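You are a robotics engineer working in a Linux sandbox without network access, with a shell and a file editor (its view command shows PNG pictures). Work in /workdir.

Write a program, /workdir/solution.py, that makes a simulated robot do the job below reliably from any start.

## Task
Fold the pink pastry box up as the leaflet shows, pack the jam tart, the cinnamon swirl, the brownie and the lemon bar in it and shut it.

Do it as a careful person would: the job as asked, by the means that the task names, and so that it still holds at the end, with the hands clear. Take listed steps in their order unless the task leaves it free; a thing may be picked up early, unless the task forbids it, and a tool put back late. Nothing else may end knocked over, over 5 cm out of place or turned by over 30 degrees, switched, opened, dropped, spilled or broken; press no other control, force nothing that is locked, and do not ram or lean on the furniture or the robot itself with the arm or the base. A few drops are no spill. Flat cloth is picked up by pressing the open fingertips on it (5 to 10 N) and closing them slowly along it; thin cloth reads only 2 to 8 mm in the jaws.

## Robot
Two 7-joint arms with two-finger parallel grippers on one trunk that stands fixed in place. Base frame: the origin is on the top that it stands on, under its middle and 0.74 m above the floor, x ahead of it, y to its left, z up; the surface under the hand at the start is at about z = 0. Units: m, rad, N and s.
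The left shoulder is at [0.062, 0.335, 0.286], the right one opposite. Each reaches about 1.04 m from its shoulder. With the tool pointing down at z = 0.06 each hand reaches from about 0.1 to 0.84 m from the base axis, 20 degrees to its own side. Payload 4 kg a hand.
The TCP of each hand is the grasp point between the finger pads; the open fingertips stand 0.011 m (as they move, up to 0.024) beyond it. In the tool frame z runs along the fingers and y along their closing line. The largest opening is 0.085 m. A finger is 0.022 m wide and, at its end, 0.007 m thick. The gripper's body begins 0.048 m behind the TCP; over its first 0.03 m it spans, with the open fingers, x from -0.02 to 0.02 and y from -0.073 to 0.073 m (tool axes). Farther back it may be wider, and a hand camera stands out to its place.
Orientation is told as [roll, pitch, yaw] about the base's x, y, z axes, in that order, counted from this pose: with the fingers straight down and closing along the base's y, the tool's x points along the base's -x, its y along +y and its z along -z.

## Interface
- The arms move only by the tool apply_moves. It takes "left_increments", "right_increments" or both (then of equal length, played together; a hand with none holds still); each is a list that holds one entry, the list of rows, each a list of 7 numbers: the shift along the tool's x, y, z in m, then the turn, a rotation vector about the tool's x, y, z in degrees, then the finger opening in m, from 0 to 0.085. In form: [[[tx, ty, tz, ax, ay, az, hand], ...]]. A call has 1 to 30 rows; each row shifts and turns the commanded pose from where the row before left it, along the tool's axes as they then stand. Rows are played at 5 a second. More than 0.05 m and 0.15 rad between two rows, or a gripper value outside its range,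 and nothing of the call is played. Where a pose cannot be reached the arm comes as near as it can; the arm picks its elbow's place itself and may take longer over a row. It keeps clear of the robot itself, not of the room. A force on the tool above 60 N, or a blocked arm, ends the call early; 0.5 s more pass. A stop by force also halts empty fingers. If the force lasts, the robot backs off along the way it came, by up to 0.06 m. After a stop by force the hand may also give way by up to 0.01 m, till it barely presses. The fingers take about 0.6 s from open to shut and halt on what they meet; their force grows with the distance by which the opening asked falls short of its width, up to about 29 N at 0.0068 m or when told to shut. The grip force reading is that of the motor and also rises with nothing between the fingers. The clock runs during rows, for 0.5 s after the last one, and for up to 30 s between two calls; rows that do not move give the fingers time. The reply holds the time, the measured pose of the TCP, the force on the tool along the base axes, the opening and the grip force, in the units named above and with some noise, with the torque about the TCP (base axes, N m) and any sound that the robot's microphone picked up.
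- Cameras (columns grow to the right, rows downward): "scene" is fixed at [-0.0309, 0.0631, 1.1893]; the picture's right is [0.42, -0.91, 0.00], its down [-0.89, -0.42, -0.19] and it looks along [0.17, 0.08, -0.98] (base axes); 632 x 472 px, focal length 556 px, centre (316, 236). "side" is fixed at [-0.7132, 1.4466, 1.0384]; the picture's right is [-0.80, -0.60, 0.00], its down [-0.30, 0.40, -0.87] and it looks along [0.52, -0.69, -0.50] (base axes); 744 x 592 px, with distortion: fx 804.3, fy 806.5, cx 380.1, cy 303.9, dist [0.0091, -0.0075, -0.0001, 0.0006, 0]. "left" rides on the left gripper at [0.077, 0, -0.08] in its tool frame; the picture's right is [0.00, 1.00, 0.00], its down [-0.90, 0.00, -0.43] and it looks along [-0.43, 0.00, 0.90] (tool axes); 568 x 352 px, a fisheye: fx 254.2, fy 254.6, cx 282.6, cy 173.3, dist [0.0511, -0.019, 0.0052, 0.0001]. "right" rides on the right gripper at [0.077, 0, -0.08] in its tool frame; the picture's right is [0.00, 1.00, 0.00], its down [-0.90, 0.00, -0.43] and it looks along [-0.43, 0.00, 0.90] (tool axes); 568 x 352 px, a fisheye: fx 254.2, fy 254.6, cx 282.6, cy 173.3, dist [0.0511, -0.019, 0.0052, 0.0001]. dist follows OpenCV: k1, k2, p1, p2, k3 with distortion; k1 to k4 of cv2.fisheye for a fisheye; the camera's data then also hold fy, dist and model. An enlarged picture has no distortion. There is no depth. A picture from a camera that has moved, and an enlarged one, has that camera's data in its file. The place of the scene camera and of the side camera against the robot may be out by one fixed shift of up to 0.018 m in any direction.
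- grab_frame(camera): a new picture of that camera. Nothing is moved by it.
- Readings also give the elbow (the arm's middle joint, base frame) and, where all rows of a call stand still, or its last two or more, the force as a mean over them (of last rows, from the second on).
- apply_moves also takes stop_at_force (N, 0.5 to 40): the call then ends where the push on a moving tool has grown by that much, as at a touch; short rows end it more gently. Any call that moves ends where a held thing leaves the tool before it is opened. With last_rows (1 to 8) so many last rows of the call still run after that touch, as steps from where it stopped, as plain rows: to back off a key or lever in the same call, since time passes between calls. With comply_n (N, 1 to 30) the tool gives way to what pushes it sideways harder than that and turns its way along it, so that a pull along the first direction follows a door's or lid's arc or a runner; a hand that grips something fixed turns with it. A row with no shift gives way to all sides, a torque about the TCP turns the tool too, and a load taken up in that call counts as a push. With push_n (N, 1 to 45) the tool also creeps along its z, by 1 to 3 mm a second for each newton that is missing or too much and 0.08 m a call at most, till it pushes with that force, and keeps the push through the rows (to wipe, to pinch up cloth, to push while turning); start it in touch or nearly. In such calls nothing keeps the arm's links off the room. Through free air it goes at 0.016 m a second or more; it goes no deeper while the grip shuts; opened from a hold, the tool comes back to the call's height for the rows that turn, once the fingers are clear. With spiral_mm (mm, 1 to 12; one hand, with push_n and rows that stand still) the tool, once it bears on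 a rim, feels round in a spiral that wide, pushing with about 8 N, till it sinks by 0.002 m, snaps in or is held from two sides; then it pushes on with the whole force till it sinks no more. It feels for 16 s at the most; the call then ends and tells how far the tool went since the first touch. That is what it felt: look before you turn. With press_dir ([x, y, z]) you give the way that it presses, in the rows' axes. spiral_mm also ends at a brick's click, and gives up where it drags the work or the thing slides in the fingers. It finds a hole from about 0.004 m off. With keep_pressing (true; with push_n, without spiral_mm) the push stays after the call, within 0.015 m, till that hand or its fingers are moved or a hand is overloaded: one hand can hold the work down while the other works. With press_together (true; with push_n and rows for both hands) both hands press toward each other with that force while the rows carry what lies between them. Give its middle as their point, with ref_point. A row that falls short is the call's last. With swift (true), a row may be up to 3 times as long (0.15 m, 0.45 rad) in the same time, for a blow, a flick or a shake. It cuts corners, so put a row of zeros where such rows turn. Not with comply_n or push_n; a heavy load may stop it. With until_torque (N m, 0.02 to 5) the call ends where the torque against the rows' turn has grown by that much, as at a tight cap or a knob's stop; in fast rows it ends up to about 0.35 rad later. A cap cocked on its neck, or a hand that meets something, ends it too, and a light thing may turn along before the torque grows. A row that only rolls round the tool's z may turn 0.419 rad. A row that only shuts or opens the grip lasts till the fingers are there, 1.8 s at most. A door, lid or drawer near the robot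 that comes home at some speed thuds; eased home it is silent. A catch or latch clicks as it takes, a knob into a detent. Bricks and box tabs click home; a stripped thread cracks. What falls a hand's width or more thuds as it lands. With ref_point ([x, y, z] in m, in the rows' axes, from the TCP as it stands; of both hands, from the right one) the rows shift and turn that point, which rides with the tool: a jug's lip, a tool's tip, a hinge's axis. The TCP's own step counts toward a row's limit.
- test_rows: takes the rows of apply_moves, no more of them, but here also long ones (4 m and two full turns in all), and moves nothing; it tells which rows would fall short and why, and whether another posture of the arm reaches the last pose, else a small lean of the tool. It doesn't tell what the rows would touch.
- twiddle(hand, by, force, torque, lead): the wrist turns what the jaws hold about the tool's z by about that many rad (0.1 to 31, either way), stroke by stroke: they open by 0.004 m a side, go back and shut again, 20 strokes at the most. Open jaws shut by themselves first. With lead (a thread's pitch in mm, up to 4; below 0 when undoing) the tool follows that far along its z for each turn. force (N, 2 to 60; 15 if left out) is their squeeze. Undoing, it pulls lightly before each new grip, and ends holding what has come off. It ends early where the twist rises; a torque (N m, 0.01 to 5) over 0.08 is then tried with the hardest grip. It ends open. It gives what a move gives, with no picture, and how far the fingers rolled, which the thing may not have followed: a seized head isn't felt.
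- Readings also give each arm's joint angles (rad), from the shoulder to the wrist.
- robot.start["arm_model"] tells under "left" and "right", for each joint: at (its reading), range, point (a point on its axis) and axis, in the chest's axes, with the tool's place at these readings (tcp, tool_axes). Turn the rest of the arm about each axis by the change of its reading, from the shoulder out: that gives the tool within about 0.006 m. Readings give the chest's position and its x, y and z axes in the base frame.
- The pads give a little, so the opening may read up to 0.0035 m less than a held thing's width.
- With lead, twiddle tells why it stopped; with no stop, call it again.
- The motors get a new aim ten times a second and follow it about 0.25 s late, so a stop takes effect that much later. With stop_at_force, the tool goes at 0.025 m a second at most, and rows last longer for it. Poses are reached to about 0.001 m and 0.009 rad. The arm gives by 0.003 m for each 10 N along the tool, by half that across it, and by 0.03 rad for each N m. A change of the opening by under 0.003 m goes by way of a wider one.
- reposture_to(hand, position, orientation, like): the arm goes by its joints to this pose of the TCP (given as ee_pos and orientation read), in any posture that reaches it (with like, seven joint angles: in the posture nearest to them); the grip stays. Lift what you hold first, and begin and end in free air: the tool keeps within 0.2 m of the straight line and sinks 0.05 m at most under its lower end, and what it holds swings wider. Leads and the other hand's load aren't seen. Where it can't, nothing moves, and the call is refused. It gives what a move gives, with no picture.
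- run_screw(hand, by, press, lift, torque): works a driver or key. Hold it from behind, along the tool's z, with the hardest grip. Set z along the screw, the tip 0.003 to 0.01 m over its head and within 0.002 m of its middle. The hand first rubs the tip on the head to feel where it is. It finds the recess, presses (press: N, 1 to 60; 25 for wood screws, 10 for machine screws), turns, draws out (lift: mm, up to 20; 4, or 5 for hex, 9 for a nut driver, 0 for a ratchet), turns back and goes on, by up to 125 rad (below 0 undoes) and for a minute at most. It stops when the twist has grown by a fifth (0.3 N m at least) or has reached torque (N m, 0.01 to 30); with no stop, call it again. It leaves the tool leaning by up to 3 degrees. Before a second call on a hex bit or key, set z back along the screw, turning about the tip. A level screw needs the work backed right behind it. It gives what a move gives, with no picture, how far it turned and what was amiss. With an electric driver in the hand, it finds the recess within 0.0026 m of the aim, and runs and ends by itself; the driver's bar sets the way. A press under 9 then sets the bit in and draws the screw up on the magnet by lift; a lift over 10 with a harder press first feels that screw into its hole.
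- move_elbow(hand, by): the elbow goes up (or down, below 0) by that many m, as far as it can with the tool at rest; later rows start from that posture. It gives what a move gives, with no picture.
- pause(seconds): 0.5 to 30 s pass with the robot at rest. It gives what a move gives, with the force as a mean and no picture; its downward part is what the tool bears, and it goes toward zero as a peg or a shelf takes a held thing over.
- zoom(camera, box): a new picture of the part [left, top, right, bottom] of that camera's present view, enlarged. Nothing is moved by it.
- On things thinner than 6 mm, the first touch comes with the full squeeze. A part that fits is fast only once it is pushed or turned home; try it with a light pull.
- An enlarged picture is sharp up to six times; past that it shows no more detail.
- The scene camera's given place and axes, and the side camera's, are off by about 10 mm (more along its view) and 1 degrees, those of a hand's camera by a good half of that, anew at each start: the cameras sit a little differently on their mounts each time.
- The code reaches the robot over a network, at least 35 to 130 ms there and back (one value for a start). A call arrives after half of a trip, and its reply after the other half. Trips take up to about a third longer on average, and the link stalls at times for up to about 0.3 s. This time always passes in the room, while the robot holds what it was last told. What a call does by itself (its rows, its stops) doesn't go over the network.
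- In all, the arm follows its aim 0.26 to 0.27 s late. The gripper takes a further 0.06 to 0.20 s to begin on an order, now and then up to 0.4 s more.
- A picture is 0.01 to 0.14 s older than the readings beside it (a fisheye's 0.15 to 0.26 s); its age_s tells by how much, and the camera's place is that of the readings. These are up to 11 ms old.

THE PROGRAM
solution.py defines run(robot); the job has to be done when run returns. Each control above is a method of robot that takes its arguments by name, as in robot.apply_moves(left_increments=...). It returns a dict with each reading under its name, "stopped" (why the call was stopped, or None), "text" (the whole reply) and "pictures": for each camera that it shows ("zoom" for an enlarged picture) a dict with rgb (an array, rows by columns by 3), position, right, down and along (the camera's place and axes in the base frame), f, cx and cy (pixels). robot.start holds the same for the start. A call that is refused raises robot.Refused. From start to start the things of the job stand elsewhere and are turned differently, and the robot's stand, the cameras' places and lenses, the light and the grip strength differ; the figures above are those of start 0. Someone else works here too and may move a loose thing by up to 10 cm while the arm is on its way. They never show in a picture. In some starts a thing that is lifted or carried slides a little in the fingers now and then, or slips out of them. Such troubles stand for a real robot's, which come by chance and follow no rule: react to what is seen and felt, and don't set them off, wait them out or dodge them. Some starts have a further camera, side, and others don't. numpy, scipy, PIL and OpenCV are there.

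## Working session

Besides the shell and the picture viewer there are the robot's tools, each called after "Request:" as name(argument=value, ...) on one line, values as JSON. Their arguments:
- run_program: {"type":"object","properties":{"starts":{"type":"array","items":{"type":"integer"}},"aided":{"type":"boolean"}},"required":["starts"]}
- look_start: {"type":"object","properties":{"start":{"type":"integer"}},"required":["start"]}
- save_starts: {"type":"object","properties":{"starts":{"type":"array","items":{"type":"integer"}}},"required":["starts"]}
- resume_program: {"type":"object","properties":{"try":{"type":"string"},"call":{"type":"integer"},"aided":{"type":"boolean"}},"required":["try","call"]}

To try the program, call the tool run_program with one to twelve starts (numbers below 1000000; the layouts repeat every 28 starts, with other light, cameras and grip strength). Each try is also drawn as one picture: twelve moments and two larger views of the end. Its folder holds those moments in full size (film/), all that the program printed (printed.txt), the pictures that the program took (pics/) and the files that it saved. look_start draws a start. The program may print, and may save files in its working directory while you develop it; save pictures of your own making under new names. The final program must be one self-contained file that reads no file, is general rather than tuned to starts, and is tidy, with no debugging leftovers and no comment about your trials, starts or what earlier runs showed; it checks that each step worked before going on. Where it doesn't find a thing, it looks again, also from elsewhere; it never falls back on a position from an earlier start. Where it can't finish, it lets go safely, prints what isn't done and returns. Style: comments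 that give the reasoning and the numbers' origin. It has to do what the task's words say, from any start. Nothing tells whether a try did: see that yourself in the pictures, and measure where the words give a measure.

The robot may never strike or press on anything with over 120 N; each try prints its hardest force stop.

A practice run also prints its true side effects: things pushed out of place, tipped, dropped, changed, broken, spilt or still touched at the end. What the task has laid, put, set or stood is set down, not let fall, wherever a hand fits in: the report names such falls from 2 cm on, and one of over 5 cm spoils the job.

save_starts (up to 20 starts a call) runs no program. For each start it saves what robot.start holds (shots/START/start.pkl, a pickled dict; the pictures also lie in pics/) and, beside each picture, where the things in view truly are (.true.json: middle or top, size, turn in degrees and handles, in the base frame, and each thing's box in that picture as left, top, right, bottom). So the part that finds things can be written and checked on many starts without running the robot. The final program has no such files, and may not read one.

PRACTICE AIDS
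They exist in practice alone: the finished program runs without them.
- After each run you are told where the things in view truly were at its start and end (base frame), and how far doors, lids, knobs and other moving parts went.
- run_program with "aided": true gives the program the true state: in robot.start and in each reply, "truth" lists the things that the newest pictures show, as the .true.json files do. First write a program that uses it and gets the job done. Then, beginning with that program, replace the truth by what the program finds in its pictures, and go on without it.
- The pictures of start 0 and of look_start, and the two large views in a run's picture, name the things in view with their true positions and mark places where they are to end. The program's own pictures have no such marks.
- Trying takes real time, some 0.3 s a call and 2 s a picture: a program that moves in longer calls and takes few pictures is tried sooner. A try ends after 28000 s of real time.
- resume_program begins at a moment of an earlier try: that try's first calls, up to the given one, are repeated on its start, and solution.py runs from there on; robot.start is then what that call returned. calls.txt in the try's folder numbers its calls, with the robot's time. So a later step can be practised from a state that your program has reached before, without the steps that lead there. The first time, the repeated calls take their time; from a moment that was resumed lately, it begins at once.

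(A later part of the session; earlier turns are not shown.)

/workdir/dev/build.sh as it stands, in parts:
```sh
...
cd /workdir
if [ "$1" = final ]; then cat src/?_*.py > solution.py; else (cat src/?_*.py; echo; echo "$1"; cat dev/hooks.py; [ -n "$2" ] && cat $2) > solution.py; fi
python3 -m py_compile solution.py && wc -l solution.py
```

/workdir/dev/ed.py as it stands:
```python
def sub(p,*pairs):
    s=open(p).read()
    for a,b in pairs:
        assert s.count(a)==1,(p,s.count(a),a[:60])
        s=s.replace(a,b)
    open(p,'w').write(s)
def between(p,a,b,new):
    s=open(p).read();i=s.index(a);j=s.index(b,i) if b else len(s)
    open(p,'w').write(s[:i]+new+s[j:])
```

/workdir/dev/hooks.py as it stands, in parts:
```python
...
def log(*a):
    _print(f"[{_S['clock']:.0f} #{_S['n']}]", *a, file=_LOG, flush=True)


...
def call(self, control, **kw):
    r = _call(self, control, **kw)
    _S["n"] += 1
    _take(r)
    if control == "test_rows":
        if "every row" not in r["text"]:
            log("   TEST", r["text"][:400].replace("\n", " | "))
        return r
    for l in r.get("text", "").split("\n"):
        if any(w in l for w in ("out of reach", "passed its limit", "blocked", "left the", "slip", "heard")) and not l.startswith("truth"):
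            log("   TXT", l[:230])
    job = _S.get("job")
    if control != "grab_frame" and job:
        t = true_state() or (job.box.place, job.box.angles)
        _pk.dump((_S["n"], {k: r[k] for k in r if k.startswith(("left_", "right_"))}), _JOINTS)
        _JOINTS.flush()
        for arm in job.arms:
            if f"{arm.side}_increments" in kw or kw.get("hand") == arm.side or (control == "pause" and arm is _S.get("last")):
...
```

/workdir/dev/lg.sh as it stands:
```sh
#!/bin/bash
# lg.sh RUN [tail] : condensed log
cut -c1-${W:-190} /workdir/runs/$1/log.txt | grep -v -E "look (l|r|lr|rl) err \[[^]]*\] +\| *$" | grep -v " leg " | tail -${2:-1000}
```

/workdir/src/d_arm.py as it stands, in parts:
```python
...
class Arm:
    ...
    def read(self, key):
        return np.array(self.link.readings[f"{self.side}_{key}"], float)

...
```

Request:
run_program(starts=[84,57,31,33,38,39,58,64], aided=true)

```text
start 84: the program ran to its end; ended at 428 s after 164 calls; force stops 0; side effects: none; picture: runs/049_start84/film.png
truly, at the start (base frame, m): pink pastry box middle [0.113, 0.145, 0.001], turned -83.0 degrees; jam tart middle [0.214, -0.149, 0.017], turned -94.0 degrees; pink pastry box inside top [0.114, 0.145, 0.002], turned -83.0 degrees; cinnamon swirl middle [0.212, -0.233, 0.017], turned -54.0 degrees; brownie middle [0.308, -0.158, 0.017], turned -86.0 degrees; lemon bar middle [0.303, -0.241, 0.017], turned -174.0 degrees; pink pastry box right lid wing middle [0.312, 0.07, 0.001], turned to 0.0 degrees (shut 90.0, open 0.0); pink pastry box right back ear middle [0.219, 0.049, 0.001], turned to 0.0 degrees (shut 90.0, open 0.0); pink pastry box lid flap middle [0.382, 0.177, 0.001], turned to -0.0 degrees (shut 90.0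, open 0.0); pink pastry box lid middle [0.297, 0.167, 0.001], turned to -0.0 degrees (shut 90.0, open 0.0); serving slate middle [0.259, -0.195, 0.004], turned -94.0 degrees; pink pastry box back wall middle [0.207, 0.156, 0.001], turned to -0.0 degrees (shut 90.0, open 0.0); pink pastry box right side middle [0.126, 0.038, 0.001], turned to -0.0 degrees (shut 90.0, open 0.0); pink pastry box left lid wing middle [0.288, 0.265, 0.001], turned to 0.0 degrees (shut 90.0, open 0.0); pink pastry box left back ear middle [0.193, 0.263, 0.001], turned to 0.0 degrees (shut 90.0, open 0.0); pink pastry box right front ear middle [0.033, 0.027, 0.001], turned to -0.0 degrees (shut 90.0, open 0.0)
truly, at the end (base frame, m): pink pastry box middle [0.313, 0.173, 0.001], turned -84.0 degrees; jam tart middle [0.214, -0.149, 0.017], turned -94.0 degrees; pink pastry box inside top [0.314, 0.173, 0.002], turned -84.0 degrees; cinnamon swirl middle [0.212, -0.233, 0.017], turned -54.0 degrees; brownie middle [0.308, -0.158, 0.017], turned -86.0 degrees; lemon bar middle [0.303, -0.241, 0.017], turned -174.0 degrees; pink pastry box right side middle [0.322, 0.09, 0.028], turned to 86.1 degrees (shut 90.0, open 0.0); pink pastry box right front ear middle [0.25, 0.112, 0.03], turned to 81.9 degrees (shut 90.0, open 0.0); pink pastry box right back ear middle [0.415, 0.1, 0.028], turned to -0.6 degrees (shut 90.0, open 0.0); pink pastry box left side middle [0.304, 0.255, 0.028], turned to 85.4 degrees (shut 90.0, open 0.0); pink pastry box left back ear middle [0.397, 0.266, 0.028], turned to -0.4 degrees (shut 90.0, open 0.0); pink pastry box left front ear middle [0.21, 0.245, 0.028], turned to -0.4 degrees (shut 90.0, open 0.0); pink pastry box back wall middle [0.406, 0.183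, 0.001], turned to 0.1 degrees (shut 90.0, open 0.0); pink pastry box front wall middle [0.219, 0.162, 0.001], turned to 0.1 degrees (shut 90.0, open 0.0); pink pastry box wall top middle [0.19, 0.159, 0.001], turned to 0.0 degrees (shut 90.0, open 0.0); pink pastry box inner wall middle [0.161, 0.156, 0.001], turned to -0.0 degrees (shut 90.0, open 0.0)
truly, parts that move: pink pastry box right lid wing turns from 90 (shut) to 0 (open) degrees: 0 at the start, 0 to 0.1 on the way, 0.1 at the end; pink pastry box right back ear turns from 90 (shut) to 0 (open) degrees: 0 at the start, -14.5 to 0.3 on the way, -0.6 at the end; pink pastry box lid flap turns from 90 (shut) to 0 (open) degrees: -0 at the start, -0 to 0.1 on the way, 0.1 at the end; pink pastry box lid turns from 90 (shut) to 0 (open) degrees: -0 at the start, -0.1 to 0.3 on the way, -0.1 at the end; pink pastry box back wall turns from 90 (shut) to 0 (open) degrees: -0 at the start, -0.4 to 0.1 on the way, 0.1 at the end; pink pastry box right side turns from 90 (shut) to 0 (open) degrees: -0 at the start, -0 to 144.9 on the way, 86.1 at the end; pink pastry box left lid wing turns from 90 (shut) to 0 (open) degrees: 0 at the start, 0 to 0.2 on the way, 0.2 at the end; pink pastry box left back ear turns from 90 (shut) to 0 (open) degrees: 0 at the start, -14.9 to 0.3 on the way, -0.4 at the end

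start 57: the program ran to its end; ended at 1384 s after 610 calls; force stops 0; side effects: none; picture: runs/049_start57/film.png
truly, at the start (base frame, m): pink pastry box middle [0.118, -0.16, 0.001], turned 34.0 degrees; jam tart middle [0.264, -0.563, 0.017], turned 172.0 degrees; pink pastry box inside top [0.117, -0.159, 0.002], turned 34.0 degrees; cinnamon swirl middle [0.181, -0.555, 0.017], turned -148.0 degrees; brownie middle [0.249, -0.656, 0.017], turned 180.0 degrees; lemon bar middle [0.166, -0.646, 0.017], turned 92.0 degrees; pastry box leaflet middle [0.506, 0.181, 0.133], turned -87.0 degrees; serving slate middle [0.216, -0.604, 0.004], turned 172.0 degrees; pink pastry box right front ear middle [0.26, -0.179, 0.001], turned to -0.0 degrees (shut 90.0, open 0.0)
truly, at the end (base frame, m): pink pastry box middle [0.197, -0.15, 0.001], turned -86.0 degrees; jam tart middle [0.228, -0.184, 0.011], turned -71.0 degrees; pink pastry box inside top [0.198, -0.15, 0.002], turned -86.0 degrees; cinnamon swirl middle [0.231, -0.122, 0.011], turned 125.0 degrees; brownie middle [0.181, -0.108, 0.011], turned -101.0 degrees; lemon bar middle [0.182, -0.169, 0.011], turned 79.0 degrees; pink pastry box wall top middle [0.132, -0.154, 0.055], turned to 89.2 degrees (shut 90.0, open 0.0); pink pastry box lid middle [0.202, -0.149, 0.055], turned to 92.4 degrees (shut 90.0, open 0.0); pink pastry box lid flap middle [0.138, -0.154, 0.032], turned to 87.4 degrees (shut 90.0, open 0.0); pink pastry box front wall middle [0.13, -0.154, 0.028], turned to 89.5 degrees (shut 90.0, open 0.0); pink pastry box inner wall middle [0.135, -0.154, 0.028], turned to 90.0 degrees (shut 90.0, open 0.0); pink pastry box left front ear middle [0.129, -0.102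, 0.028], turned to 89.6 degrees (shut 90.0, open 0.0); pink pastry box right front ear middle [0.136, -0.206, 0.028], turned to 89.6 degrees (shut 90.0, open 0.0); pink pastry box back wall middle [0.265, -0.145, 0.028], turned to 87.8 degrees (shut 90.0, open 0.0); pink pastry box right back ear middle [0.265, -0.198, 0.028], turned to 89.5 degrees (shut 90.0, open 0.0); pink pastry box left back ear middle [0.258, -0.093, 0.028], turned to 89.5 degrees (shut 90.0, open 0.0)
truly, parts that move: pink pastry box right front ear turns from 90 (shut) to 0 (open) degrees: -0 at the start, -11.1 to 146.9 on the way, 89.6 at the end; pink pastry box inner wall turns from 90 (shut) to 0 (open) degrees: -0 at the start, -0.1 to 104.9 on the way, 90 at the end; pink pastry box wall top turns from 90 (shut) to 0 (open) degrees: -0 at the start, -0.1 to 102 on the way, 89.2 at the end; pink pastry box front wall turns from 90 (shut) to 0 (open) degrees: -0 at the start, -0 to 91.3 on the way, 89.5 at the end; pink pastry box left front ear turns from 90 (shut) to 0 (open) degrees: -0 at the start, -8.3 to 143.7 on the way, 89.6 at the end; pink pastry box right side turns from 90 (shut) to 0 (open) degrees: -0 at the start, -0 to 143.2 on the way, 90 at the end; pink pastry box right back ear turns from 90 (shut) to 0 (open) degrees: 0 at the start, -11.1 to 139.8 on the way, 89.5 at the end; pink pastry box right lid wing turns from 90 (shut) to 0 (open) degrees: 0 at the start, 0 to 149.7 on the way, 88.4 at the end

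start 31: the program ran to its end; ended at 1264 s after 549 calls; force stops 0; side effects: none; picture: runs/049_start31/film.png
truly, at the start (base frame, m): pink pastry box middle [0.12, 0.17, 0.001], turned -2.0 degrees; jam tart middle [0.312, -0.17, 0.017], turned -134.0 degrees; pink pastry box inside top [0.12, 0.171, 0.002], turned -2.0 degrees; cinnamon swirl middle [0.257, -0.234, 0.017], turned -94.0 degrees; brownie middle [0.379, -0.237, 0.017], turned -126.0 degrees; lemon bar middle [0.322, -0.298, 0.017], turned 146.0 degrees; pink pastry box right front ear middle [0.225, 0.073, 0.001], turned to -0.0 degrees (shut 90.0, open 0.0); pink pastry box right side middle [0.228, 0.167, 0.001], turned to -0.0 degrees (shut 90.0, open 0.0); serving slate middle [0.318, -0.234, 0.004], turned -134.0 degrees; pink pastry box inner wall middle [0.115, 0.017, 0.001], turned to -0.0 degrees (shut 90.0, open 0.0); pink pastry box wall top middle [0.116, 0.046, 0.001], turned to -0.0 degrees (shut 90.0, open 0.0); pink pastry box front wall middle [0.117, 0.076, 0.001], turned to -0.0 degrees (shut 90.0, open 0.0)
truly, at the end (base frame, m): pink pastry box middle [0.54, -0.014, 0.001], turned 90.0 degrees; jam tart middle [0.357, -0.12, 0.009], turned -119.0 degrees; pink pastry box inside top [0.539, -0.014, 0.002], turned 90.0 degrees; cinnamon swirl middle [0.542, 0.041, 0.011], turned 63.0 degrees; brownie middle [0.58, -0.013, 0.011], turned -90.0 degrees; lemon bar middle [0.584, 0.039, 0.011], turned -90.0 degrees; pink pastry box left lid wing middle [0.352, -0.094, 0.022], turned to 80.9 degrees (shut 90.0, open 0.0); pink pastry box left back ear middle [0.471, -0.066, 0.028], turned to 82.5 degrees (shut 90.0, open 0.0); pink pastry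 box lid flap middle [0.283, -0.013, 0.022], turned to 66.5 degrees (shut 90.0, open 0.0); pink pastry box lid middle [0.355, -0.014, 0.001], turned to -0.6 degrees (shut 90.0, open 0.0); serving slate middle [0.318, -0.234, 0.004], turned -134.0 degrees; pink pastry box back wall middle [0.446, -0.014, 0.001], turned to 0.4 degrees (shut 90.0, open 0.0); pink pastry box left side middle [0.54, -0.095, 0.028], turned to 89.6 degrees (shut 90.0, open 0.0); pink pastry box right lid wing middle [0.352, 0.065, 0.022], turned to 88.0 degrees (shut 90.0, open 0.0); pink pastry box right back ear middle [0.471, 0.039, 0.028], turned to 81.4 degrees (shut 90.0, open 0.0); pink pastry box wall top middle [0.605, -0.014, 0.055], turned to 89.7 degrees (shut 90.0, open 0.0)
truly, parts that move: pink pastry box right front ear turns from 90 (shut) to 0 (open) degrees: -0 at the start, -12.1 to 142.7 on the way, 89.6 at the end; pink pastry box right side turns from 90 (shut) to 0 (open) degrees: -0 at the start, -0 to 143.7 on the way, 89.2 at the end; pink pastry box inner wall turns from 90 (shut) to 0 (open) degrees: -0 at the start, -0 to 92.1 on the way, 89.5 at the end; pink pastry box wall top turns from 90 (shut) to 0 (open) degrees: -0 at the start, -0 to 102.8 on the way, 89.7 at the end; pink pastry box front wall turns from 90 (shut) to 0 (open) degrees: -0 at the start, -0 to 90.8 on the way, 89.5 at the end; pink pastry box right back ear turns from 90 (shut) to 0 (open) degrees: 0 at the start, -12.1 to 139 on the way, 81.4 at the end; pink pastry box back wall turns from 90 (shut) to 0 (open) degrees: -0 at the start, -26.5 to 74.8 on the way, 0.4 at the end; pink pastry box right lid wing turns from 90 (shut) to 0 (open) degrees: 0 at the start, 0 to 149.9 on the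 way, 88 at the end

start 33: the program ran to its end; ended at 1319 s after 581 calls; force stops 0; side effects: none; picture: runs/049_start33/film.png
truly, at the start (base frame, m): pink pastry box middle [0.15, 0.088, 0.001], turned -96.0 degrees; jam tart middle [0.218, -0.304, 0.017], turned -82.0 degrees; pink pastry box inside top [0.152, 0.088, 0.002], turned -96.0 degrees; cinnamon swirl middle [0.233, -0.387, 0.017], turned -42.0 degrees; brownie middle [0.311, -0.294, 0.017], turned -74.0 degrees; lemon bar middle [0.324, -0.376, 0.017], turned -162.0 degrees; pink pastry box right lid wing middle [0.327, -0.03, 0.001], turned to 0.0 degrees (shut 90.0, open 0.0); pink pastry box lid flap middle [0.42, 0.059, 0.001], turned to 0.0 degrees (shut 90.0, open 0.0); pink pastry box lid middle [0.334, 0.068, 0.001], turned to 0.0 degrees (shut 90.0, open 0.0); pink pastry box right back ear middle [0.232, -0.029, 0.001], turned to 0.0 degrees (shut 90.0, open 0.0); pink pastry box back wall middle [0.244, 0.078, 0.001], turned to -0.0 degrees (shut 90.0, open 0.0); pink pastry box left lid wing middle [0.348, 0.165, 0.001], turned to 0.0 degrees (shut 90.0, open 0.0); pink pastry box right side middle [0.139, -0.02, 0.001], turned to -0.0 degrees (shut 90.0, open 0.0); pink pastry box left back ear middle [0.255, 0.185, 0.001], turned to 0.0 degrees (shut 90.0, open 0.0); pink pastry box left side middle [0.162, 0.195, 0.001], turned to -0.0 degrees (shut 90.0, open 0.0); serving slate middle [0.271, -0.34, 0.004], turned -82.0 degrees
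truly, at the end (base frame, m): pink pastry box middle [0.491, -0.066, 0.001], turned -176.0 degrees; jam tart middle [0.461, -0.096, 0.011], turned 65.0 degrees; pink pastry box inside top [0.491, -0.068, 0.002], turned -176.0 degrees; cinnamon swirl middle [0.52, -0.098, 0.011], turned -37.0 degrees; brownie middle [0.531, -0.053, 0.011], turned -10.0 degrees; lemon bar middle [0.474, -0.054, 0.011], turned 168.0 degrees; pink pastry box wall top middle [0.486, -0.002, 0.055], turned to 88.5 degrees (shut 90.0, open 0.0); pink pastry box lid flap middle [0.487, -0.008, 0.032], turned to 87.5 degrees (shut 90.0, open 0.0); pink pastry box front wall middle [0.486, 0.001, 0.028], turned to 89.5 degrees (shut 90.0, open 0.0); pink pastry box inner wall middle [0.487, -0.004, 0.029], turned to 90.8 degrees (shut 90.0, open 0.0); pink pastry box right front ear middle [0.435, -0.006, 0.028], turned to 89.6 degrees (shut 90.0, open 0.0); pink pastry box left front ear middle [0.538, 0.002, 0.028], turned to 89.6 degrees (shut 90.0, open 0.0); pink pastry box lid middle [0.492, -0.072, 0.055], turned to 92.3 degrees (shut 90.0, open 0.0); pink pastry box right lid wing middle [0.413, -0.074, 0.034], turned to 88.3 degrees (shut 90.0, open 0.0); pink pastry box left lid wing middle [0.569, -0.063, 0.034], turned to 88.1 degrees (shut 90.0, open 0.0); pink pastry box right side middle [0.41, -0.072, 0.028], turned to 89.4 degrees (shut 90.0, open 0.0)
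truly, parts that move: pink pastry box right lid wing turns from 90 (shut) to 0 (open) degrees: 0 at the start, 0 to 149.6 on the way, 88.3 at the end; pink pastry box lid flap turns from 90 (shut) to 0 (open) degrees: 0 at the start, -2.9 to 117.1 on the way, 87.5 at the end; pink pastry box lid turns from 90 (shut) to 0 (open) degrees: 0 at the start, -0.2 to 92.5 on the way, 92.3 at the end; pink pastry box right back ear turns from 90 (shut) to 0 (open) degrees: 0 at the start, -13.3 to 141 on the way, 89.5 at the end; pink pastry box back wall turns from 90 (shut) to 0 (open) degrees: -0 at the start, -0.2 to 90.5 on the way, 87.8 at the end; pink pastry box left lid wing turns from 90 (shut) to 0 (open) degrees: 0 at the start, 0 to 149 on the way, 88.1 at the end; pink pastry box right side turns from 90 (shut) to 0 (open) degrees: -0 at the start, -0 to 144.3 on the way, 89.4 at the end; pink pastry box left back ear turns from 90 (shut) to 0 (open) degrees: 0 at the start, -9.7 to 139.9 on the way, 89.5 at the end

start 38: the program ran to its end; ended at 679 s after 321 calls; force stops 0; side effects: none; picture: runs/049_start38/film.png
truly, at the start (base frame, m): pink pastry box middle [0.136, 0.159, 0.001], turned -127.0 degrees; jam tart middle [0.176, -0.207, 0.017], turned 88.0 degrees; pink pastry box inside top [0.137, 0.159, 0.002], turned -127.0 degrees; cinnamon swirl middle [0.175, -0.123, 0.017], turned 128.0 degrees; brownie middle [0.082, -0.201, 0.017], turned 96.0 degrees; lemon bar middle [0.084, -0.118, 0.017], turned 8.0 degrees; pink pastry box lid flap middle [0.352, -0.004, 0.001], turned to 0.0 degrees (shut 90.0, open 0.0); pink pastry box lid middle [0.283, 0.048, 0.001], turned to 0.0 degrees (shut 90.0, open 0.0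); pink pastry box left lid wing middle [0.345, 0.125, 0.001], turned to 0.0 degrees (shut 90.0, open 0.0); pink pastry box right lid wing middle [0.227, -0.032, 0.001], turned to 0.0 degrees (shut 90.0, open 0.0); pink pastry box back wall middle [0.211, 0.103, 0.001], turned to -0.0 degrees (shut 90.0, open 0.0); pink pastry box left back ear middle [0.275, 0.189, 0.001], turned to 0.0 degrees (shut 90.0, open 0.0); pink pastry box right back ear middle [0.146, 0.017, 0.001], turned to 0.0 degrees (shut 90.0, open 0.0); serving slate middle [0.13, -0.163, 0.004], turned 88.0 degrees; pink pastry box left side middle [0.201, 0.246, 0.001], turned to -0.0 degrees (shut 90.0, open 0.0); pink pastry box right side middle [0.071, 0.073, 0.001], turned to -0.0 degrees (shut 90.0, open 0.0)
truly, at the end (base frame, m): pink pastry box middle [0.299, -0.07, 0.001], turned -148.0 degrees; jam tart middle [0.162, -0.217, 0.017], turned 88.0 degrees; pink pastry box inside top [0.299, -0.071, 0.002], turned -148.0 degrees; cinnamon swirl middle [0.16, -0.133, 0.017], turned 128.0 degrees; brownie middle [0.068, -0.213, 0.017], turned 96.0 degrees; lemon bar middle [0.068, -0.13, 0.017], turned 8.0 degrees; pink pastry box inner wall middle [0.257, -0.004, 0.061], turned to 74.5 degrees (shut 90.0, open 0.0); pink pastry box wall top middle [0.245, 0.015, 0.046], turned to 24.9 degrees (shut 90.0, open 0.0); pink pastry box right front ear middle [0.217, -0.043, 0.03], turned to 86.2 degrees (shut 90.0, open 0.0); pink pastry box left front ear middle [0.308, 0.015, 0.03], turned to 84.8 degrees (shut 90.0, open 0.0); pink pastry box front wall middle [0.254, 0.0, 0.022], turned to 51.7 degrees (shut 90.0, open 0.0); pink pastry box left back ear middle [0.419, -0.105, 0.028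], turned to -0.1 degrees (shut 90.0, open 0.0); pink pastry box right back ear middle [0.278, -0.194, 0.028], turned to -0.3 degrees (shut 90.0, open 0.0); pink pastry box back wall middle [0.349, -0.15, 0.001], turned to 0.1 degrees (shut 90.0, open 0.0); pink pastry box left side middle [0.369, -0.026, 0.028], turned to 86.0 degrees (shut 90.0, open 0.0); pink pastry box right side middle [0.228, -0.115, 0.028], turned to 85.0 degrees (shut 90.0, open 0.0)
truly, parts that move: pink pastry box lid flap turns from 90 (shut) to 0 (open) degrees: 0 at the start, 0 to 0 on the way, 0 at the end; pink pastry box lid turns from 90 (shut) to 0 (open) degrees: 0 at the start, -0.3 to 0 on the way, -0.2 at the end; pink pastry box left lid wing turns from 90 (shut) to 0 (open) degrees: 0 at the start, 0 to 0.3 on the way, 0.3 at the end; pink pastry box right lid wing turns from 90 (shut) to 0 (open) degrees: 0 at the start, 0 to 0.1 on the way, 0.1 at the end; pink pastry box back wall turns from 90 (shut) to 0 (open) degrees: -0 at the start, -0 to 1.7 on the way, 0.1 at the end; pink pastry box left back ear turns from 90 (shut) to 0 (open) degrees: 0 at the start, -14.5 to 0.2 on the way, -0.1 at the end; pink pastry box right back ear turns from 90 (shut) to 0 (open) degrees: 0 at the start, -10.9 to 0.5 on the way, -0.3 at the end; pink pastry box left side turns from 90 (shut) to 0 (open) degrees: -0 at the start, -0 to 144.9 on the way, 86 at the end

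start 39: the program ran to its end; ended at 784 s after 338 calls; force stops 0; side effects: none; picture: runs/049_start39/film.png
truly, at the start (base frame, m): pink pastry box middle [0.246, 0.163, 0.001], turned 44.0 degrees; jam tart middle [0.261, -0.271, 0.017], turned 24.0 degrees; pink pastry box inside top [0.245, 0.164, 0.002], turned 44.0 degrees; cinnamon swirl middle [0.336, -0.234, 0.017], turned 64.0 degrees; brownie middle [0.224, -0.185, 0.017], turned 32.0 degrees; lemon bar middle [0.299, -0.149, 0.017], turned -56.0 degrees; pink pastry box inner wall middle [0.352, 0.054, 0.001], turned to -0.0 degrees (shut 90.0, open 0.0); pink pastry box right front ear middle [0.389, 0.171, 0.001], turned to -0.0 degrees (shut 90.0, open 0.0); pink pastry box wall top middle [0.332, 0.074, 0.001], turned to -0.0 degrees (shut 90.0, open 0.0); pink pastry box front wall middle [0.312, 0.095, 0.001], turned to -0.0 degrees (shut 90.0, open 0.0); pink pastry box right side middle [0.323, 0.238, 0.001], turned to -0.0 degrees (shut 90.0, open 0.0); serving slate middle [0.28, -0.211, 0.004], turned 24.0 degrees; pink pastry box left front ear middle [0.234, 0.021, 0.001], turned to -0.0 degrees (shut 90.0, open 0.0)
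truly, at the end (base frame, m): pink pastry box middle [0.433, 0.086, 0.001], turned 86.0 degrees; jam tart middle [0.261, -0.271, 0.017], turned 24.0 degrees; pink pastry box inside top [0.432, 0.086, 0.002], turned 86.0 degrees; cinnamon swirl middle [0.336, -0.234, 0.017], turned 64.0 degrees; brownie middle [0.224, -0.185, 0.017], turned 32.0 degrees; lemon bar middle [0.299, -0.149, 0.017], turned -56.0 degrees; pink pastry box lid flap middle [0.169, 0.106, 0.017], turned to 43.7 degrees (shut 90.0, open 0.0); pink pastry box right back ear middle [0.369, 0.144, 0.028], turned to 81.7 degrees (shut 90.0, open 0.0); pink pastry box left back ear middle [0.361, 0.038, 0.028], turned to 82.8 degrees (shut 90.0, open 0.0); pink pastry box lid middle [0.249, 0.1, 0.001], turned to 0.0 degrees (shut 90.0, open 0.0); pink pastry box back wall middle [0.339, 0.093, 0.001], turned to -0.1 degrees (shut 90.0, open 0.0); pink pastry box right lid wing middle [0.253, 0.198, 0.001], turned to 0.2 degrees (shut 90.0, open 0.0); pink pastry box left lid wing middle [0.238, 0.003, 0.001], turned to 0.2 degrees (shut 90.0, open 0.0); pink pastry box right side middle [0.44, 0.167, 0.028], turned to 89.7 degrees (shut 90.0, open 0.0); pink pastry box left side middle [0.427, 0.005, 0.028], turned to 89.2 degrees (shut 90.0, open 0.0); pink pastry box wall top middle [0.498, 0.081, 0.055], turned to 89.8 degrees (shut 90.0, open 0.0)
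truly, parts that move: pink pastry box inner wall turns from 90 (shut) to 0 (open) degrees: -0 at the start, -0 to 100.6 on the way, 89.4 at the end; pink pastry box right front ear turns from 90 (shut) to 0 (open) degrees: -0 at the start, -14.8 to 143.8 on the way, 89.6 at the end; pink pastry box wall top turns from 90 (shut) to 0 (open) degrees: -0 at the start, -0 to 102.3 on the way, 89.8 at the end; pink pastry box front wall turns from 90 (shut) to 0 (open) degrees: -0 at the start, -0 to 90.7 on the way, 89.5 at the end; pink pastry box right side turns from 90 (shut) to 0 (open) degrees: -0 at the start, -0 to 145 on the way, 89.7 at the end; pink pastry box left front ear turns from 90 (shut) to 0 (open) degrees: -0 at the start, -17.1 to 144.2 on the way, 89.6 at the end; pink pastry box left side turns from 90 (shut) to 0 (open) degrees: -0 at the start, -0 to 145.3 on the way, 89.2 at the end; pink pastry box back wall turns from 90 (shut) to 0 (open) degrees: -0 at the start, -0.2 to 1.7 on the way, -0.1 at the end

start 58: the program ran to its end; ended at 1252 s after 553 calls; force stops 0; side effects: none; picture: runs/049_start58/film.png
truly, at the start (base frame, m): pink pastry box middle [0.302, -0.317, 0.001], turned -97.0 degrees; jam tart middle [0.162, -0.609, 0.017], turned -85.0 degrees; pink pastry box inside top [0.303, -0.317, 0.002], turned -97.0 degrees; cinnamon swirl middle [0.174, -0.692, 0.017], turned -45.0 degrees; brownie middle [0.256, -0.602, 0.017], turned -77.0 degrees; lemon bar middle [0.266, -0.684, 0.017], turned -165.0 degrees; pastry box leaflet middle [0.472, 0.173, 0.133], turned -88.0 degrees; pink pastry box left side middle [0.314, -0.21, 0.001], turned to -0.0 degrees (shut 90.0, open 0.0); pink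 pastry box left back ear middle [0.407, -0.221, 0.001], turned to 0.0 degrees (shut 90.0, open 0.0); pink pastry box left front ear middle [0.221, -0.199, 0.001], turned to -0.0 degrees (shut 90.0, open 0.0); pink pastry box left lid wing middle [0.5, -0.242, 0.001], turned to 0.0 degrees (shut 90.0, open 0.0); pink pastry box back wall middle [0.395, -0.328, 0.001], turned to -0.0 degrees (shut 90.0, open 0.0); serving slate middle [0.214, -0.646, 0.004], turned -85.0 degrees; pink pastry box front wall middle [0.208, -0.306, 0.001], turned to -0.0 degrees (shut 90.0, open 0.0); pink pastry box lid middle [0.485, -0.339, 0.001], turned to 0.0 degrees (shut 90.0, open 0.0); pink pastry box wall top middle [0.179, -0.303, 0.001], turned to -0.0 degrees (shut 90.0, open 0.0)
truly, at the end (base frame, m): pink pastry box middle [0.2, -0.144, 0.001], turned -97.0 degrees; jam tart middle [0.221, -0.18, 0.011], turned -138.0 degrees; pink pastry box inside top [0.202, -0.144, 0.002], turned -97.0 degrees; cinnamon swirl middle [0.236, -0.124, 0.011], turned -41.0 degrees; brownie middle [0.19, -0.103, 0.011], turned 68.0 degrees; lemon bar middle [0.181, -0.158, 0.011], turned 68.0 degrees; pink pastry box wall top middle [0.136, -0.136, 0.055], turned to 89.0 degrees (shut 90.0, open 0.0); pink pastry box lid middle [0.206, -0.145, 0.055], turned to 92.2 degrees (shut 90.0, open 0.0); pink pastry box lid flap middle [0.142, -0.137, 0.032], turned to 87.7 degrees (shut 90.0, open 0.0); pink pastry box front wall middle [0.134, -0.136, 0.028], turned to 89.5 degrees (shut 90.0, open 0.0); pink pastry box inner wall middle [0.139, -0.137, 0.028], turned to 90.2 degrees (shut 90.0, open 0.0); pink pastry box left front ear middle [0.142, -0.085, 0.028], turned to 89.6 degrees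 (shut 90.0, open 0.0); pink pastry box right front ear middle [0.13, -0.188, 0.028], turned to 89.6 degrees (shut 90.0, open 0.0); pink pastry box back wall middle [0.268, -0.153, 0.028], turned to 87.8 degrees (shut 90.0, open 0.0); pink pastry box right back ear middle [0.258, -0.204, 0.028], turned to 89.5 degrees (shut 90.0, open 0.0); pink pastry box right lid wing middle [0.193, -0.222, 0.034], turned to 89.2 degrees (shut 90.0, open 0.0)
truly, parts that move: pink pastry box left side turns from 90 (shut) to 0 (open) degrees: -0 at the start, -0 to 144.3 on the way, 89.2 at the end; pink pastry box left back ear turns from 90 (shut) to 0 (open) degrees: 0 at the start, -13.2 to 140.7 on the way, 89.5 at the end; pink pastry box left front ear turns from 90 (shut) to 0 (open) degrees: -0 at the start, -13.2 to 143.1 on the way, 89.6 at the end; pink pastry box left lid wing turns from 90 (shut) to 0 (open) degrees: 0 at the start, 0 to 150.5 on the way, 88.8 at the end; pink pastry box back wall turns from 90 (shut) to 0 (open) degrees: -0 at the start, -0.4 to 90.5 on the way, 87.8 at the end; pink pastry box front wall turns from 90 (shut) to 0 (open) degrees: -0 at the start, -0.1 to 90.8 on the way, 89.5 at the end; pink pastry box lid turns from 90 (shut) to 0 (open) degrees: 0 at the start, -0.8 to 92.6 on the way, 92.2 at the end; pink pastry box wall top turns from 90 (shut) to 0 (open) degrees: -0 at the start, -0 to 102.4 on the way, 89 at the end

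start 64: the program ran to its end; ended at 1157 s after 503 calls; force stops 0; side effects: none; picture: runs/049_start64/film.png
truly, at the start (base frame, m): pink pastry box middle [0.385, 0.121, 0.001], turned -154.0 degrees; jam tart middle [0.235, -0.275, 0.017], turned 27.0 degrees; pink pastry box inside top [0.385, 0.12, 0.002], turned -154.0 degrees; cinnamon swirl middle [0.309, -0.234, 0.017], turned 67.0 degrees; brownie middle [0.195, -0.19, 0.017], turned 35.0 degrees; lemon bar middle [0.268, -0.151, 0.017], turned -53.0 degrees; pink pastry box back wall middle [0.426, 0.036, 0.001], turned to -0.0 degrees (shut 90.0, open 0.0); pink pastry box right side middle [0.287, 0.075, 0.001], turned to -0.0 degrees (shut 90.0, open 0.0); pink pastry box right back ear middle [0.328, -0.01, 0.001], turned to 0.0 degrees (shut 90.0, open 0.0); pink pastry box front wall middle [0.344, 0.206, 0.001], turned to -0.0 degrees (shut 90.0, open 0.0); pink pastry box right front ear middle [0.247, 0.159, 0.001], turned to -0.0 degrees (shut 90.0, open 0.0); pink pastry box left side middle [0.482, 0.168, 0.001], turned to -0.0 degrees (shut 90.0, open 0.0); pink pastry box wall top middle [0.331, 0.233, 0.001], turned to -0.0 degrees (shut 90.0, open 0.0); pink pastry box left back ear middle [0.522, 0.084, 0.001], turned to 0.0 degrees (shut 90.0, open 0.0); pink pastry box lid middle [0.465, -0.045, 0.001], turned to 0.0 degrees (shut 90.0, open 0.0); pink pastry box lid flap middle [0.502, -0.123, 0.001], turned to 0.0 degrees (shut 90.0, open 0.0)
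truly, at the end (base frame, m): pink pastry box middle [0.291, 0.07, 0.001], turned -113.0 degrees; jam tart middle [0.235, -0.275, 0.017], turned 27.0 degrees; pink pastry box inside top [0.292, 0.07, 0.002], turned -113.0 degrees; cinnamon swirl middle [0.309, -0.234, 0.017], turned 67.0 degrees; brownie middle [0.295, 0.114, 0.011], turned -128.0 degrees; lemon bar middle [0.272, -0.074, 0.014], turned -15.0 degrees; pink pastry box right side middle [0.259, -0.004, 0.028], turned to 89.9 degrees (shut 90.0, open 0.0); pink pastry box right back ear middle [0.333, -0.005, 0.028], turned to 82.2 degrees (shut 90.0, open 0.0); pink pastry box right lid wing middle [0.422, -0.073, 0.053], turned to 86.6 degrees (shut 90.0, open 0.0); pink pastry box right front ear middle [0.211, 0.049, 0.028], turned to 89.6 degrees (shut 90.0, open 0.0); pink pastry box wall top middle [0.231, 0.096, 0.055], turned to 89.7 degrees (shut 90.0, open 0.0); serving slate middle [0.251, -0.213, 0.004], turned 27.0 degrees; pink pastry box back wall middle [0.377, 0.033, 0.007], turned to 13.6 degrees (shut 90.0, open 0.0); pink pastry box inner wall middle [0.234, 0.095, 0.028], turned to 89.5 degrees (shut 90.0, open 0.0); pink pastry box front wall middle [0.229, 0.097, 0.028], turned to 89.5 degrees (shut 90.0, open 0.0); pink pastry box lid middle [0.456, -0.002, 0.032], turned to 3.6 degrees (shut 90.0, open 0.0)
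truly, parts that move: pink pastry box back wall turns from 90 (shut) to 0 (open) degrees: -0 at the start, -0.4 to 72 on the way, 13.6 at the end; pink pastry box right side turns from 90 (shut) to 0 (open) degrees: -0 at the start, -0 to 141.6 on the way, 89.9 at the end; pink pastry box right back ear turns from 90 (shut) to 0 (open) degrees: 0 at the start, -7.8 to 140.3 on the way, 82.2 at the end; pink pastry box front wall turns from 90 (shut) to 0 (open) degrees: -0 at the start, -0.1 to 90.4 on the way, 89.5 at the end; pink pastry box right front ear turns from 90 (shut) to 0 (open) degrees: -0 at the start, -7.8 to 146.4 on the way, 89.6 at the end; pink pastry box left side turns from 90 (shut) to 0 (open) degrees: -0 at the start, -0 to 144.6 on the way, 89.2 at the end; pink pastry box wall top turns from 90 (shut) to 0 (open) degrees: -0 at the start, -0 to 99.4 on the way, 89.7 at the end; pink pastry box left back ear turns from 90 (shut) to 0 (open) degrees: 0 at the start, -13.9 to 139.2 on the way, 81.4 at the end
```

```bash
cd /workdir; for s in 84 57 31 33 38 39 58 64; do echo "--- $s"; grep -E "PRINT|TXT|TEST|MOVED|Error|FAILED" runs/049_start$s/log.txt | grep -v "click, click" | sed -E 's/While trying to //; s/Not done: (.{30}).*/Not done \1/; s/err \[.*//' | cut -c1-170 | uniq -f2 | head -14; done
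```

```text
--- 84
[5 #3]    TXT right hand out of reach, approached as far as the arm can: row 1
[148 #58]   INSPECT l FAILED 
[148 #58]   INSPECT-search l FAILED 
[169 #61]   INSPECT l FAILED 
[169 #61]   INSPECT-search l FAILED 
[276 #101]    TXT right hand out of reach, approached as far as the arm can: row 1
[362 #138]   look l FAILED 
[362 #138] PRINT fold in the front ears: the box is not as it was.
[369 #142]   look l FAILED 
[369 #142]   look-search l FAILED 
[378 #144]   look l FAILED 
[378 #144]   look-search l FAILED 
[383 #146]   look l FAILED 
[383 #146]   look-search l FAILED 
--- 57
[159 #64]    TXT left hand out of reach, approached as far as the arm can: row 1
[287 #119]    TXT right hand out of reach, approached as far as the arm can: row 1
[315 #132]    TXT left hand out of reach, approached as far as the arm can: row 1
[479 #197]    TXT right hand out of reach, approached as far as the arm can: row 1
[503 #215]    TXT stopped in row 2 (right hand): the held thing left the tool; the commanded pose is now the measured one
[633 #270]    TXT left hand out of reach, approached as far as the arm can: row 1
[958 #414]    TXT right hand out of reach, approached as far as the arm can: row 1
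[976 #418]    TXT left hand out of reach, approached as far as the arm can: row 1
[1124 #481]   look r FAILED 
[1124 #481] PRINT pack the pastries: the box is not as it was.
[1286 #566]    MOVED jam tart [ 474. -287.   11.] -> [ 322. -265.   11.] -40.0 0
[1286 #566]    MOVED cinnamon swirl [ 414. -273.   11.] -> [ 294. -210.   11.] 155.0 0
[1286 #566]    MOVED brownie [ 392. -320.   11.] -> [ 244. -223.   11.] -70.0 0
[1286 #566]    MOVED lemon bar [ 452. -330.   11.] -> [ 274. -275.   11.] 109.0 0
--- 31
[137 #51]    TXT right hand out of reach, approached as far as the arm can: row 1
[371 #146]    TXT left hand out of reach, approached as far as the arm can: row 1
[462 #179]    TXT right hand out of reach, approached as far as the arm can: row 1
[738 #310]    TEST left hand would fall short: row 7 (row 7: the arm would meet the other arm; short by 0.033 m and 0.0 rad; another posture of the arm reaches the last p
[738 #310] PRINT raise the back wall: the left arm would fall short.
[767 #321]    TXT right hand out of reach, approached as far as the arm can: row 1
[906 #384]    TXT left hand out of reach, approached as far as the arm can: row 1
[995 #422]    TXT right hand out of reach, approached as far as the arm can: row 1
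[1108 #473]    TXT left hand out of reach, approached as far as the arm can: row 1
[1179 #509]    TXT heard: thud
[1179 #509]    TXT stopped in row 11 (left hand): the held thing left the tool; the commanded pose is now the measured one
[1179 #509] PRINT pack the pastries: the pastry has slipped out of the left hand.
[1212 #524]   look l FAILED bel [38] 
[1212 #524] PRINT pack the pastries: the box is not as it was.
--- 33
[56 #19]    TXT right hand out of reach, approached as far as the arm can: row 1
[182 #71]    TXT left hand out of reach, approached as far as the arm can: row 1
[236 #96]    TXT right hand out of reach, approached as far as the arm can: row 1
[503 #202]    TXT left hand out of reach, approached as far as the arm can: row 1
[520 #208]    TXT right hand out of reach, approached as far as the arm can: row 1
[657 #272]    TXT left hand out of reach, approached as far as the arm can: row 1
[800 #334]    TXT right hand out of reach, approached as far as the arm can: row 1
[896 #387]    TXT left hand out of reach, approached as far as the arm can: row 1
[964 #417]    TXT right hand out of reach, approached as far as the arm can: row 1
[972 #419]    TXT left hand out of reach, approached as far as the arm can: row 1
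[1052 #456]    TXT right hand out of reach, approached as far as the arm can: row 1
[1173 #510]    TXT left hand out of reach, approached as far as the arm can: row 1
[1242 #545]    MOVED jam tart [346.  37.  11.] -> [461. -96.  11.] 65.0 0
[1242 #545]    MOVED cinnamon swirl [404.  45.  11.] -> [519. -98.  11.] -37.0 0
--- 38
[60 #20]    TXT right hand out of reach, approached as far as the arm can: row 1
[265 #109]    TXT left hand out of reach, approached as far as the arm can: row 1
[331 #137]    MOVED jam tart [ 176. -207.   17.] -> [ 162. -217.   17.] 88.0 0
[331 #137]    MOVED cinnamon swirl [ 175. -123.   17.] -> [ 160. -133.   17.] 128.0 0
[331 #137]    MOVED brownie [  82. -201.   17.] -> [  68. -213.   17.] 96.0 0
[331 #137]    MOVED lemon bar [  84. -118.   17.] -> [  68. -130.   17.] 8.0 0
[339 #142]    TXT left hand out of reach, approached as far as the arm can: row 1
[402 #165]    TXT right hand out of reach, approached as far as the arm can: row 1
[508 #215]    TXT stopped in row 2 (left hand): the held thing left the tool; the commanded pose is now the measured one
[542 #234] PRINT lock the inner wall: the left hand met something.
[640 #298]    TXT stopped in row 2 (left hand): the held thing left the tool; the commanded pose is now the measured one
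[673 #317] PRINT lock the inner wall: the left hand met something.
[676 #319] PRINT Not done lock the inner wall; fold in t
--- 39
[5 #3]    TXT right hand out of reach, approached as far as the arm can: row 1
[148 #60]    TXT left hand out of reach, approached as far as the arm can: row 1
[210 #87]    TXT right hand out of reach, approached as far as the arm can: row 1
[394 #162]    TXT left hand out of reach, approached as far as the arm can: row 1
[475 #191]    TXT right hand out of reach, approached as far as the arm can: row 1
[748 #316] PRINT get hold of the lid: the flap stands at only 3 degrees.
[756 #320]   look l FAILED bel [17] 
[756 #320]   look-search l FAILED bel [17] 
[766 #326]   look rl FAILED bel [26, 18] 
[766 #326] PRINT get hold of the lid: the box is not as it was.
[777 #334]   look rl FAILED bel [27, 18] 
[777 #334] PRINT get hold of the lid: the box is not as it was.
[781 #336] PRINT Not done get hold of the lid; raise the
--- 58
[118 #45]    TXT left hand out of reach, approached as far as the arm can: row 1
[864 #378]    TXT right hand out of reach, approached as far as the arm can: row 1
[926 #405]    TXT left hand out of reach, approached as far as the arm can: row 1
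[1034 #456]    TXT right hand out of reach, approached as far as the arm can: row 1
[1177 #519]    MOVED jam tart [225.  18.  11.] -> [ 226. -180.   11.] -138.0 0
[1177 #519]    MOVED cinnamon swirl [281.  34.  11.] -> [ 240. -124.   12.] -42.0 0
[1177 #519]    MOVED brownie [276.  84.  11.] -> [ 195. -102.   12.] 68.0 0
[1177 #519]    MOVED lemon bar [224.  64.  11.] -> [ 186. -158.   11.] 68.0 0
[1189 #524]    TXT left hand out of reach, approached as far as the arm can: row 1
[1248 #551] PRINT The box is folded, packed and shut.
--- 64
[5 #3]    TXT right hand out of reach, approached as far as the arm can: row 1
[128 #50]    TXT left hand out of reach, approached as far as the arm can: row 1
[261 #102]    TXT right hand out of reach, approached as far as the arm can: row 1
[284 #114]    TXT left hand out of reach, approached as far as the arm can: row 1
[331 #133]    TXT right hand out of reach, approached as far as the arm can: row 1
[705 #290]    TXT left hand out of reach, approached as far as the arm can: row 1
[802 #337]    TXT right hand out of reach, approached as far as the arm can: row 1
[995 #421]    TXT left hand out of reach, approached as far as the arm can: row 1
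[1072 #456]    TXT heard: thud
[1072 #456]    TXT stopped in row 11 (left hand): the held thing left the tool; the commanded pose is now the measured one
[1072 #456] PRINT pack the pastries: the pastry has slipped out of the left hand.
[1110 #477] PRINT pack the pastries: the pastry has landed on something.
[1152 #499] PRINT pack the pastries: the lemon bar is not between the fingers.
[1154 #501] PRINT Not done pack the pastries; shut the li
```

```bash
cd /workdir; cat > /tmp/e.py <<'EOF'
exec(open('dev/ed.py').read())
sub('dev/hooks.py',("""and not l.startswith("truth"):""","""and not l.startswith("truth") and control != "move_elbow":"""))
EOF
python3 /tmp/e.py; cat > dev/sum.sh <<'EOF'
#!/bin/bash
# sum.sh RUN : troubles per start
for d in /workdir/runs/$1_start*; do echo "--- ${d##*/}"; grep -E "PRINT|TXT|TEST|MOVED|Error|FAILED" $d/log.txt | grep -v -E "click, click|can: row 1$|MOVED.* 1[12]\.\] ->.* 1[12]\.\]|held thing left" | sed -E 's/While trying to //; s/Not done: (.{30}).*/Not done \1/; s/err \[.*//' | cut -c1-150 | uniq -f2 | head -${2:-12}; done
EOF
chmod +x dev/sum.sh; cat dev/bel.py; dev/lg.sh 049_start84 | grep -v TXT | sed -n 4,26p | cut -c1-150; python3 dev/bel.py 049_start84:58 049_start84:61 049_start84:138 049_start39:316
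```

```text
exec(open('/workdir/dev/lib.py').read())
ims=[]
for a in sys.argv[1:]:
    run,n=a.split(':')
    r=[r for r in records(run) if r['n']==int(n)][0]
    b,v=tracker(r)
    im=overlay(b,v,f"{a[4:]} {r['side']} bel {b._belied(v):.0f}")
    pk=(v.pink>0.4)&(v.lit>0.9); wd=v.wood>0.6
    m=np.zeros_like(im);m[pk]=(255,0,255);m[wd]=(0,128,200)
    ch,face,spots,nn=b._edges(v,b.state)
    for s in spots: cv2.circle(m,(int(round(s[0])),int(round(s[1]))),1,(0,255,0),-1)
    ims+=[im,m]
mont(ims,2 if len(ims)<5 else 4)
[40 #18]   locate cinnamon swirl False err None true [ 212. -233.  -54.] 0.017 0
[40 #18]   locate jam tart False err None true [ 214. -149.  -94.] 0.017 0
[40 #18] survey [112.3 149.2 -82.9] slate [ 255 -190   87] [None, array([ 304, -241,    6]), None, None] (13.5s)
[40 #18] == put up the sides real 92
[40 #18] choose right side r [180.   0.] hold [-58.   5. 270.  12.] [112.3 149.2 -82.9] -> [292.3 109.2 -82.9] (1.0s)
[79 #28] choose right side r [180.   0.] hold [-42.   9. 270.  22.] [227.3 150.4 -83.8] -> stay (1.0s)
[148 #58]   INSPECT l FAILED err [ 0.3 -0.4 -0.2] | Rs=86 | 
[148 #58]   INSPECT-search l FAILED err [ 0.3 -0.4 -0.2] | Rs=86 | 
[169 #61]   INSPECT l FAILED err [ 0.3 -0.4 -0.2] | Rs=86 | 
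[169 #61]   INSPECT-search l FAILED err [ 0.3 -0.4 -0.2] | Rs=86 | 
[193 #65]   INSPECT r err [ 0.4 -1.5 -0. ] | Rs=86 | 
[193 #65] choose left side l [360.   0.] hold [ 47.  -0. 180.  12.] [226.6 150.4 -84. ] -> [ 326.6  170.4 -154. ] (1.6s)
[212 #74] choose left side l [360.   0.] hold [ 47.  -0. 180.  12.] [ 325.9  171.1 -153.5] -> stay (0.0s)
[276 #102]   INSPECT r err [ 0.5 -0.3  0.3] | Rs=86 Ls=86 | 
[276 #102] == fold in the front ears real 640
[276 #102] choose right front ear r [  0. -12.] hold [-25.  55. 270.  12.] [ 327.4  171.1 -153.7] -> [307.4 171.1 -83.7] (3.8s)
[296 #112] choose right front ear r [  0. -12.] hold [-25.  50. 270.   0.] [310.8 172.8 -83.7] -> stay (0.9s)
[352 #135]   INSPECT r err [-0.  -0.7  0.3] | Rs=86 Ls=85 Rfe=82 | 
[352 #135] choose left front ear r [180. -12.] hold [ 25.  55. 270.  12.] [312.3 173.  -83.7] -> [412.3  93.  -23.7] (4.4s)
[362 #138]   look l FAILED err [-0.  -0.7  0.3]  | 
[362 #138] PRINT While trying to fold in the front ears: the box is not as it was.
[369 #142]   look l FAILED err [-0.  -0.7  0.3]  | 
[369 #142]   look-search l FAILED err [-0.  -0.7  0.3]  | 
```

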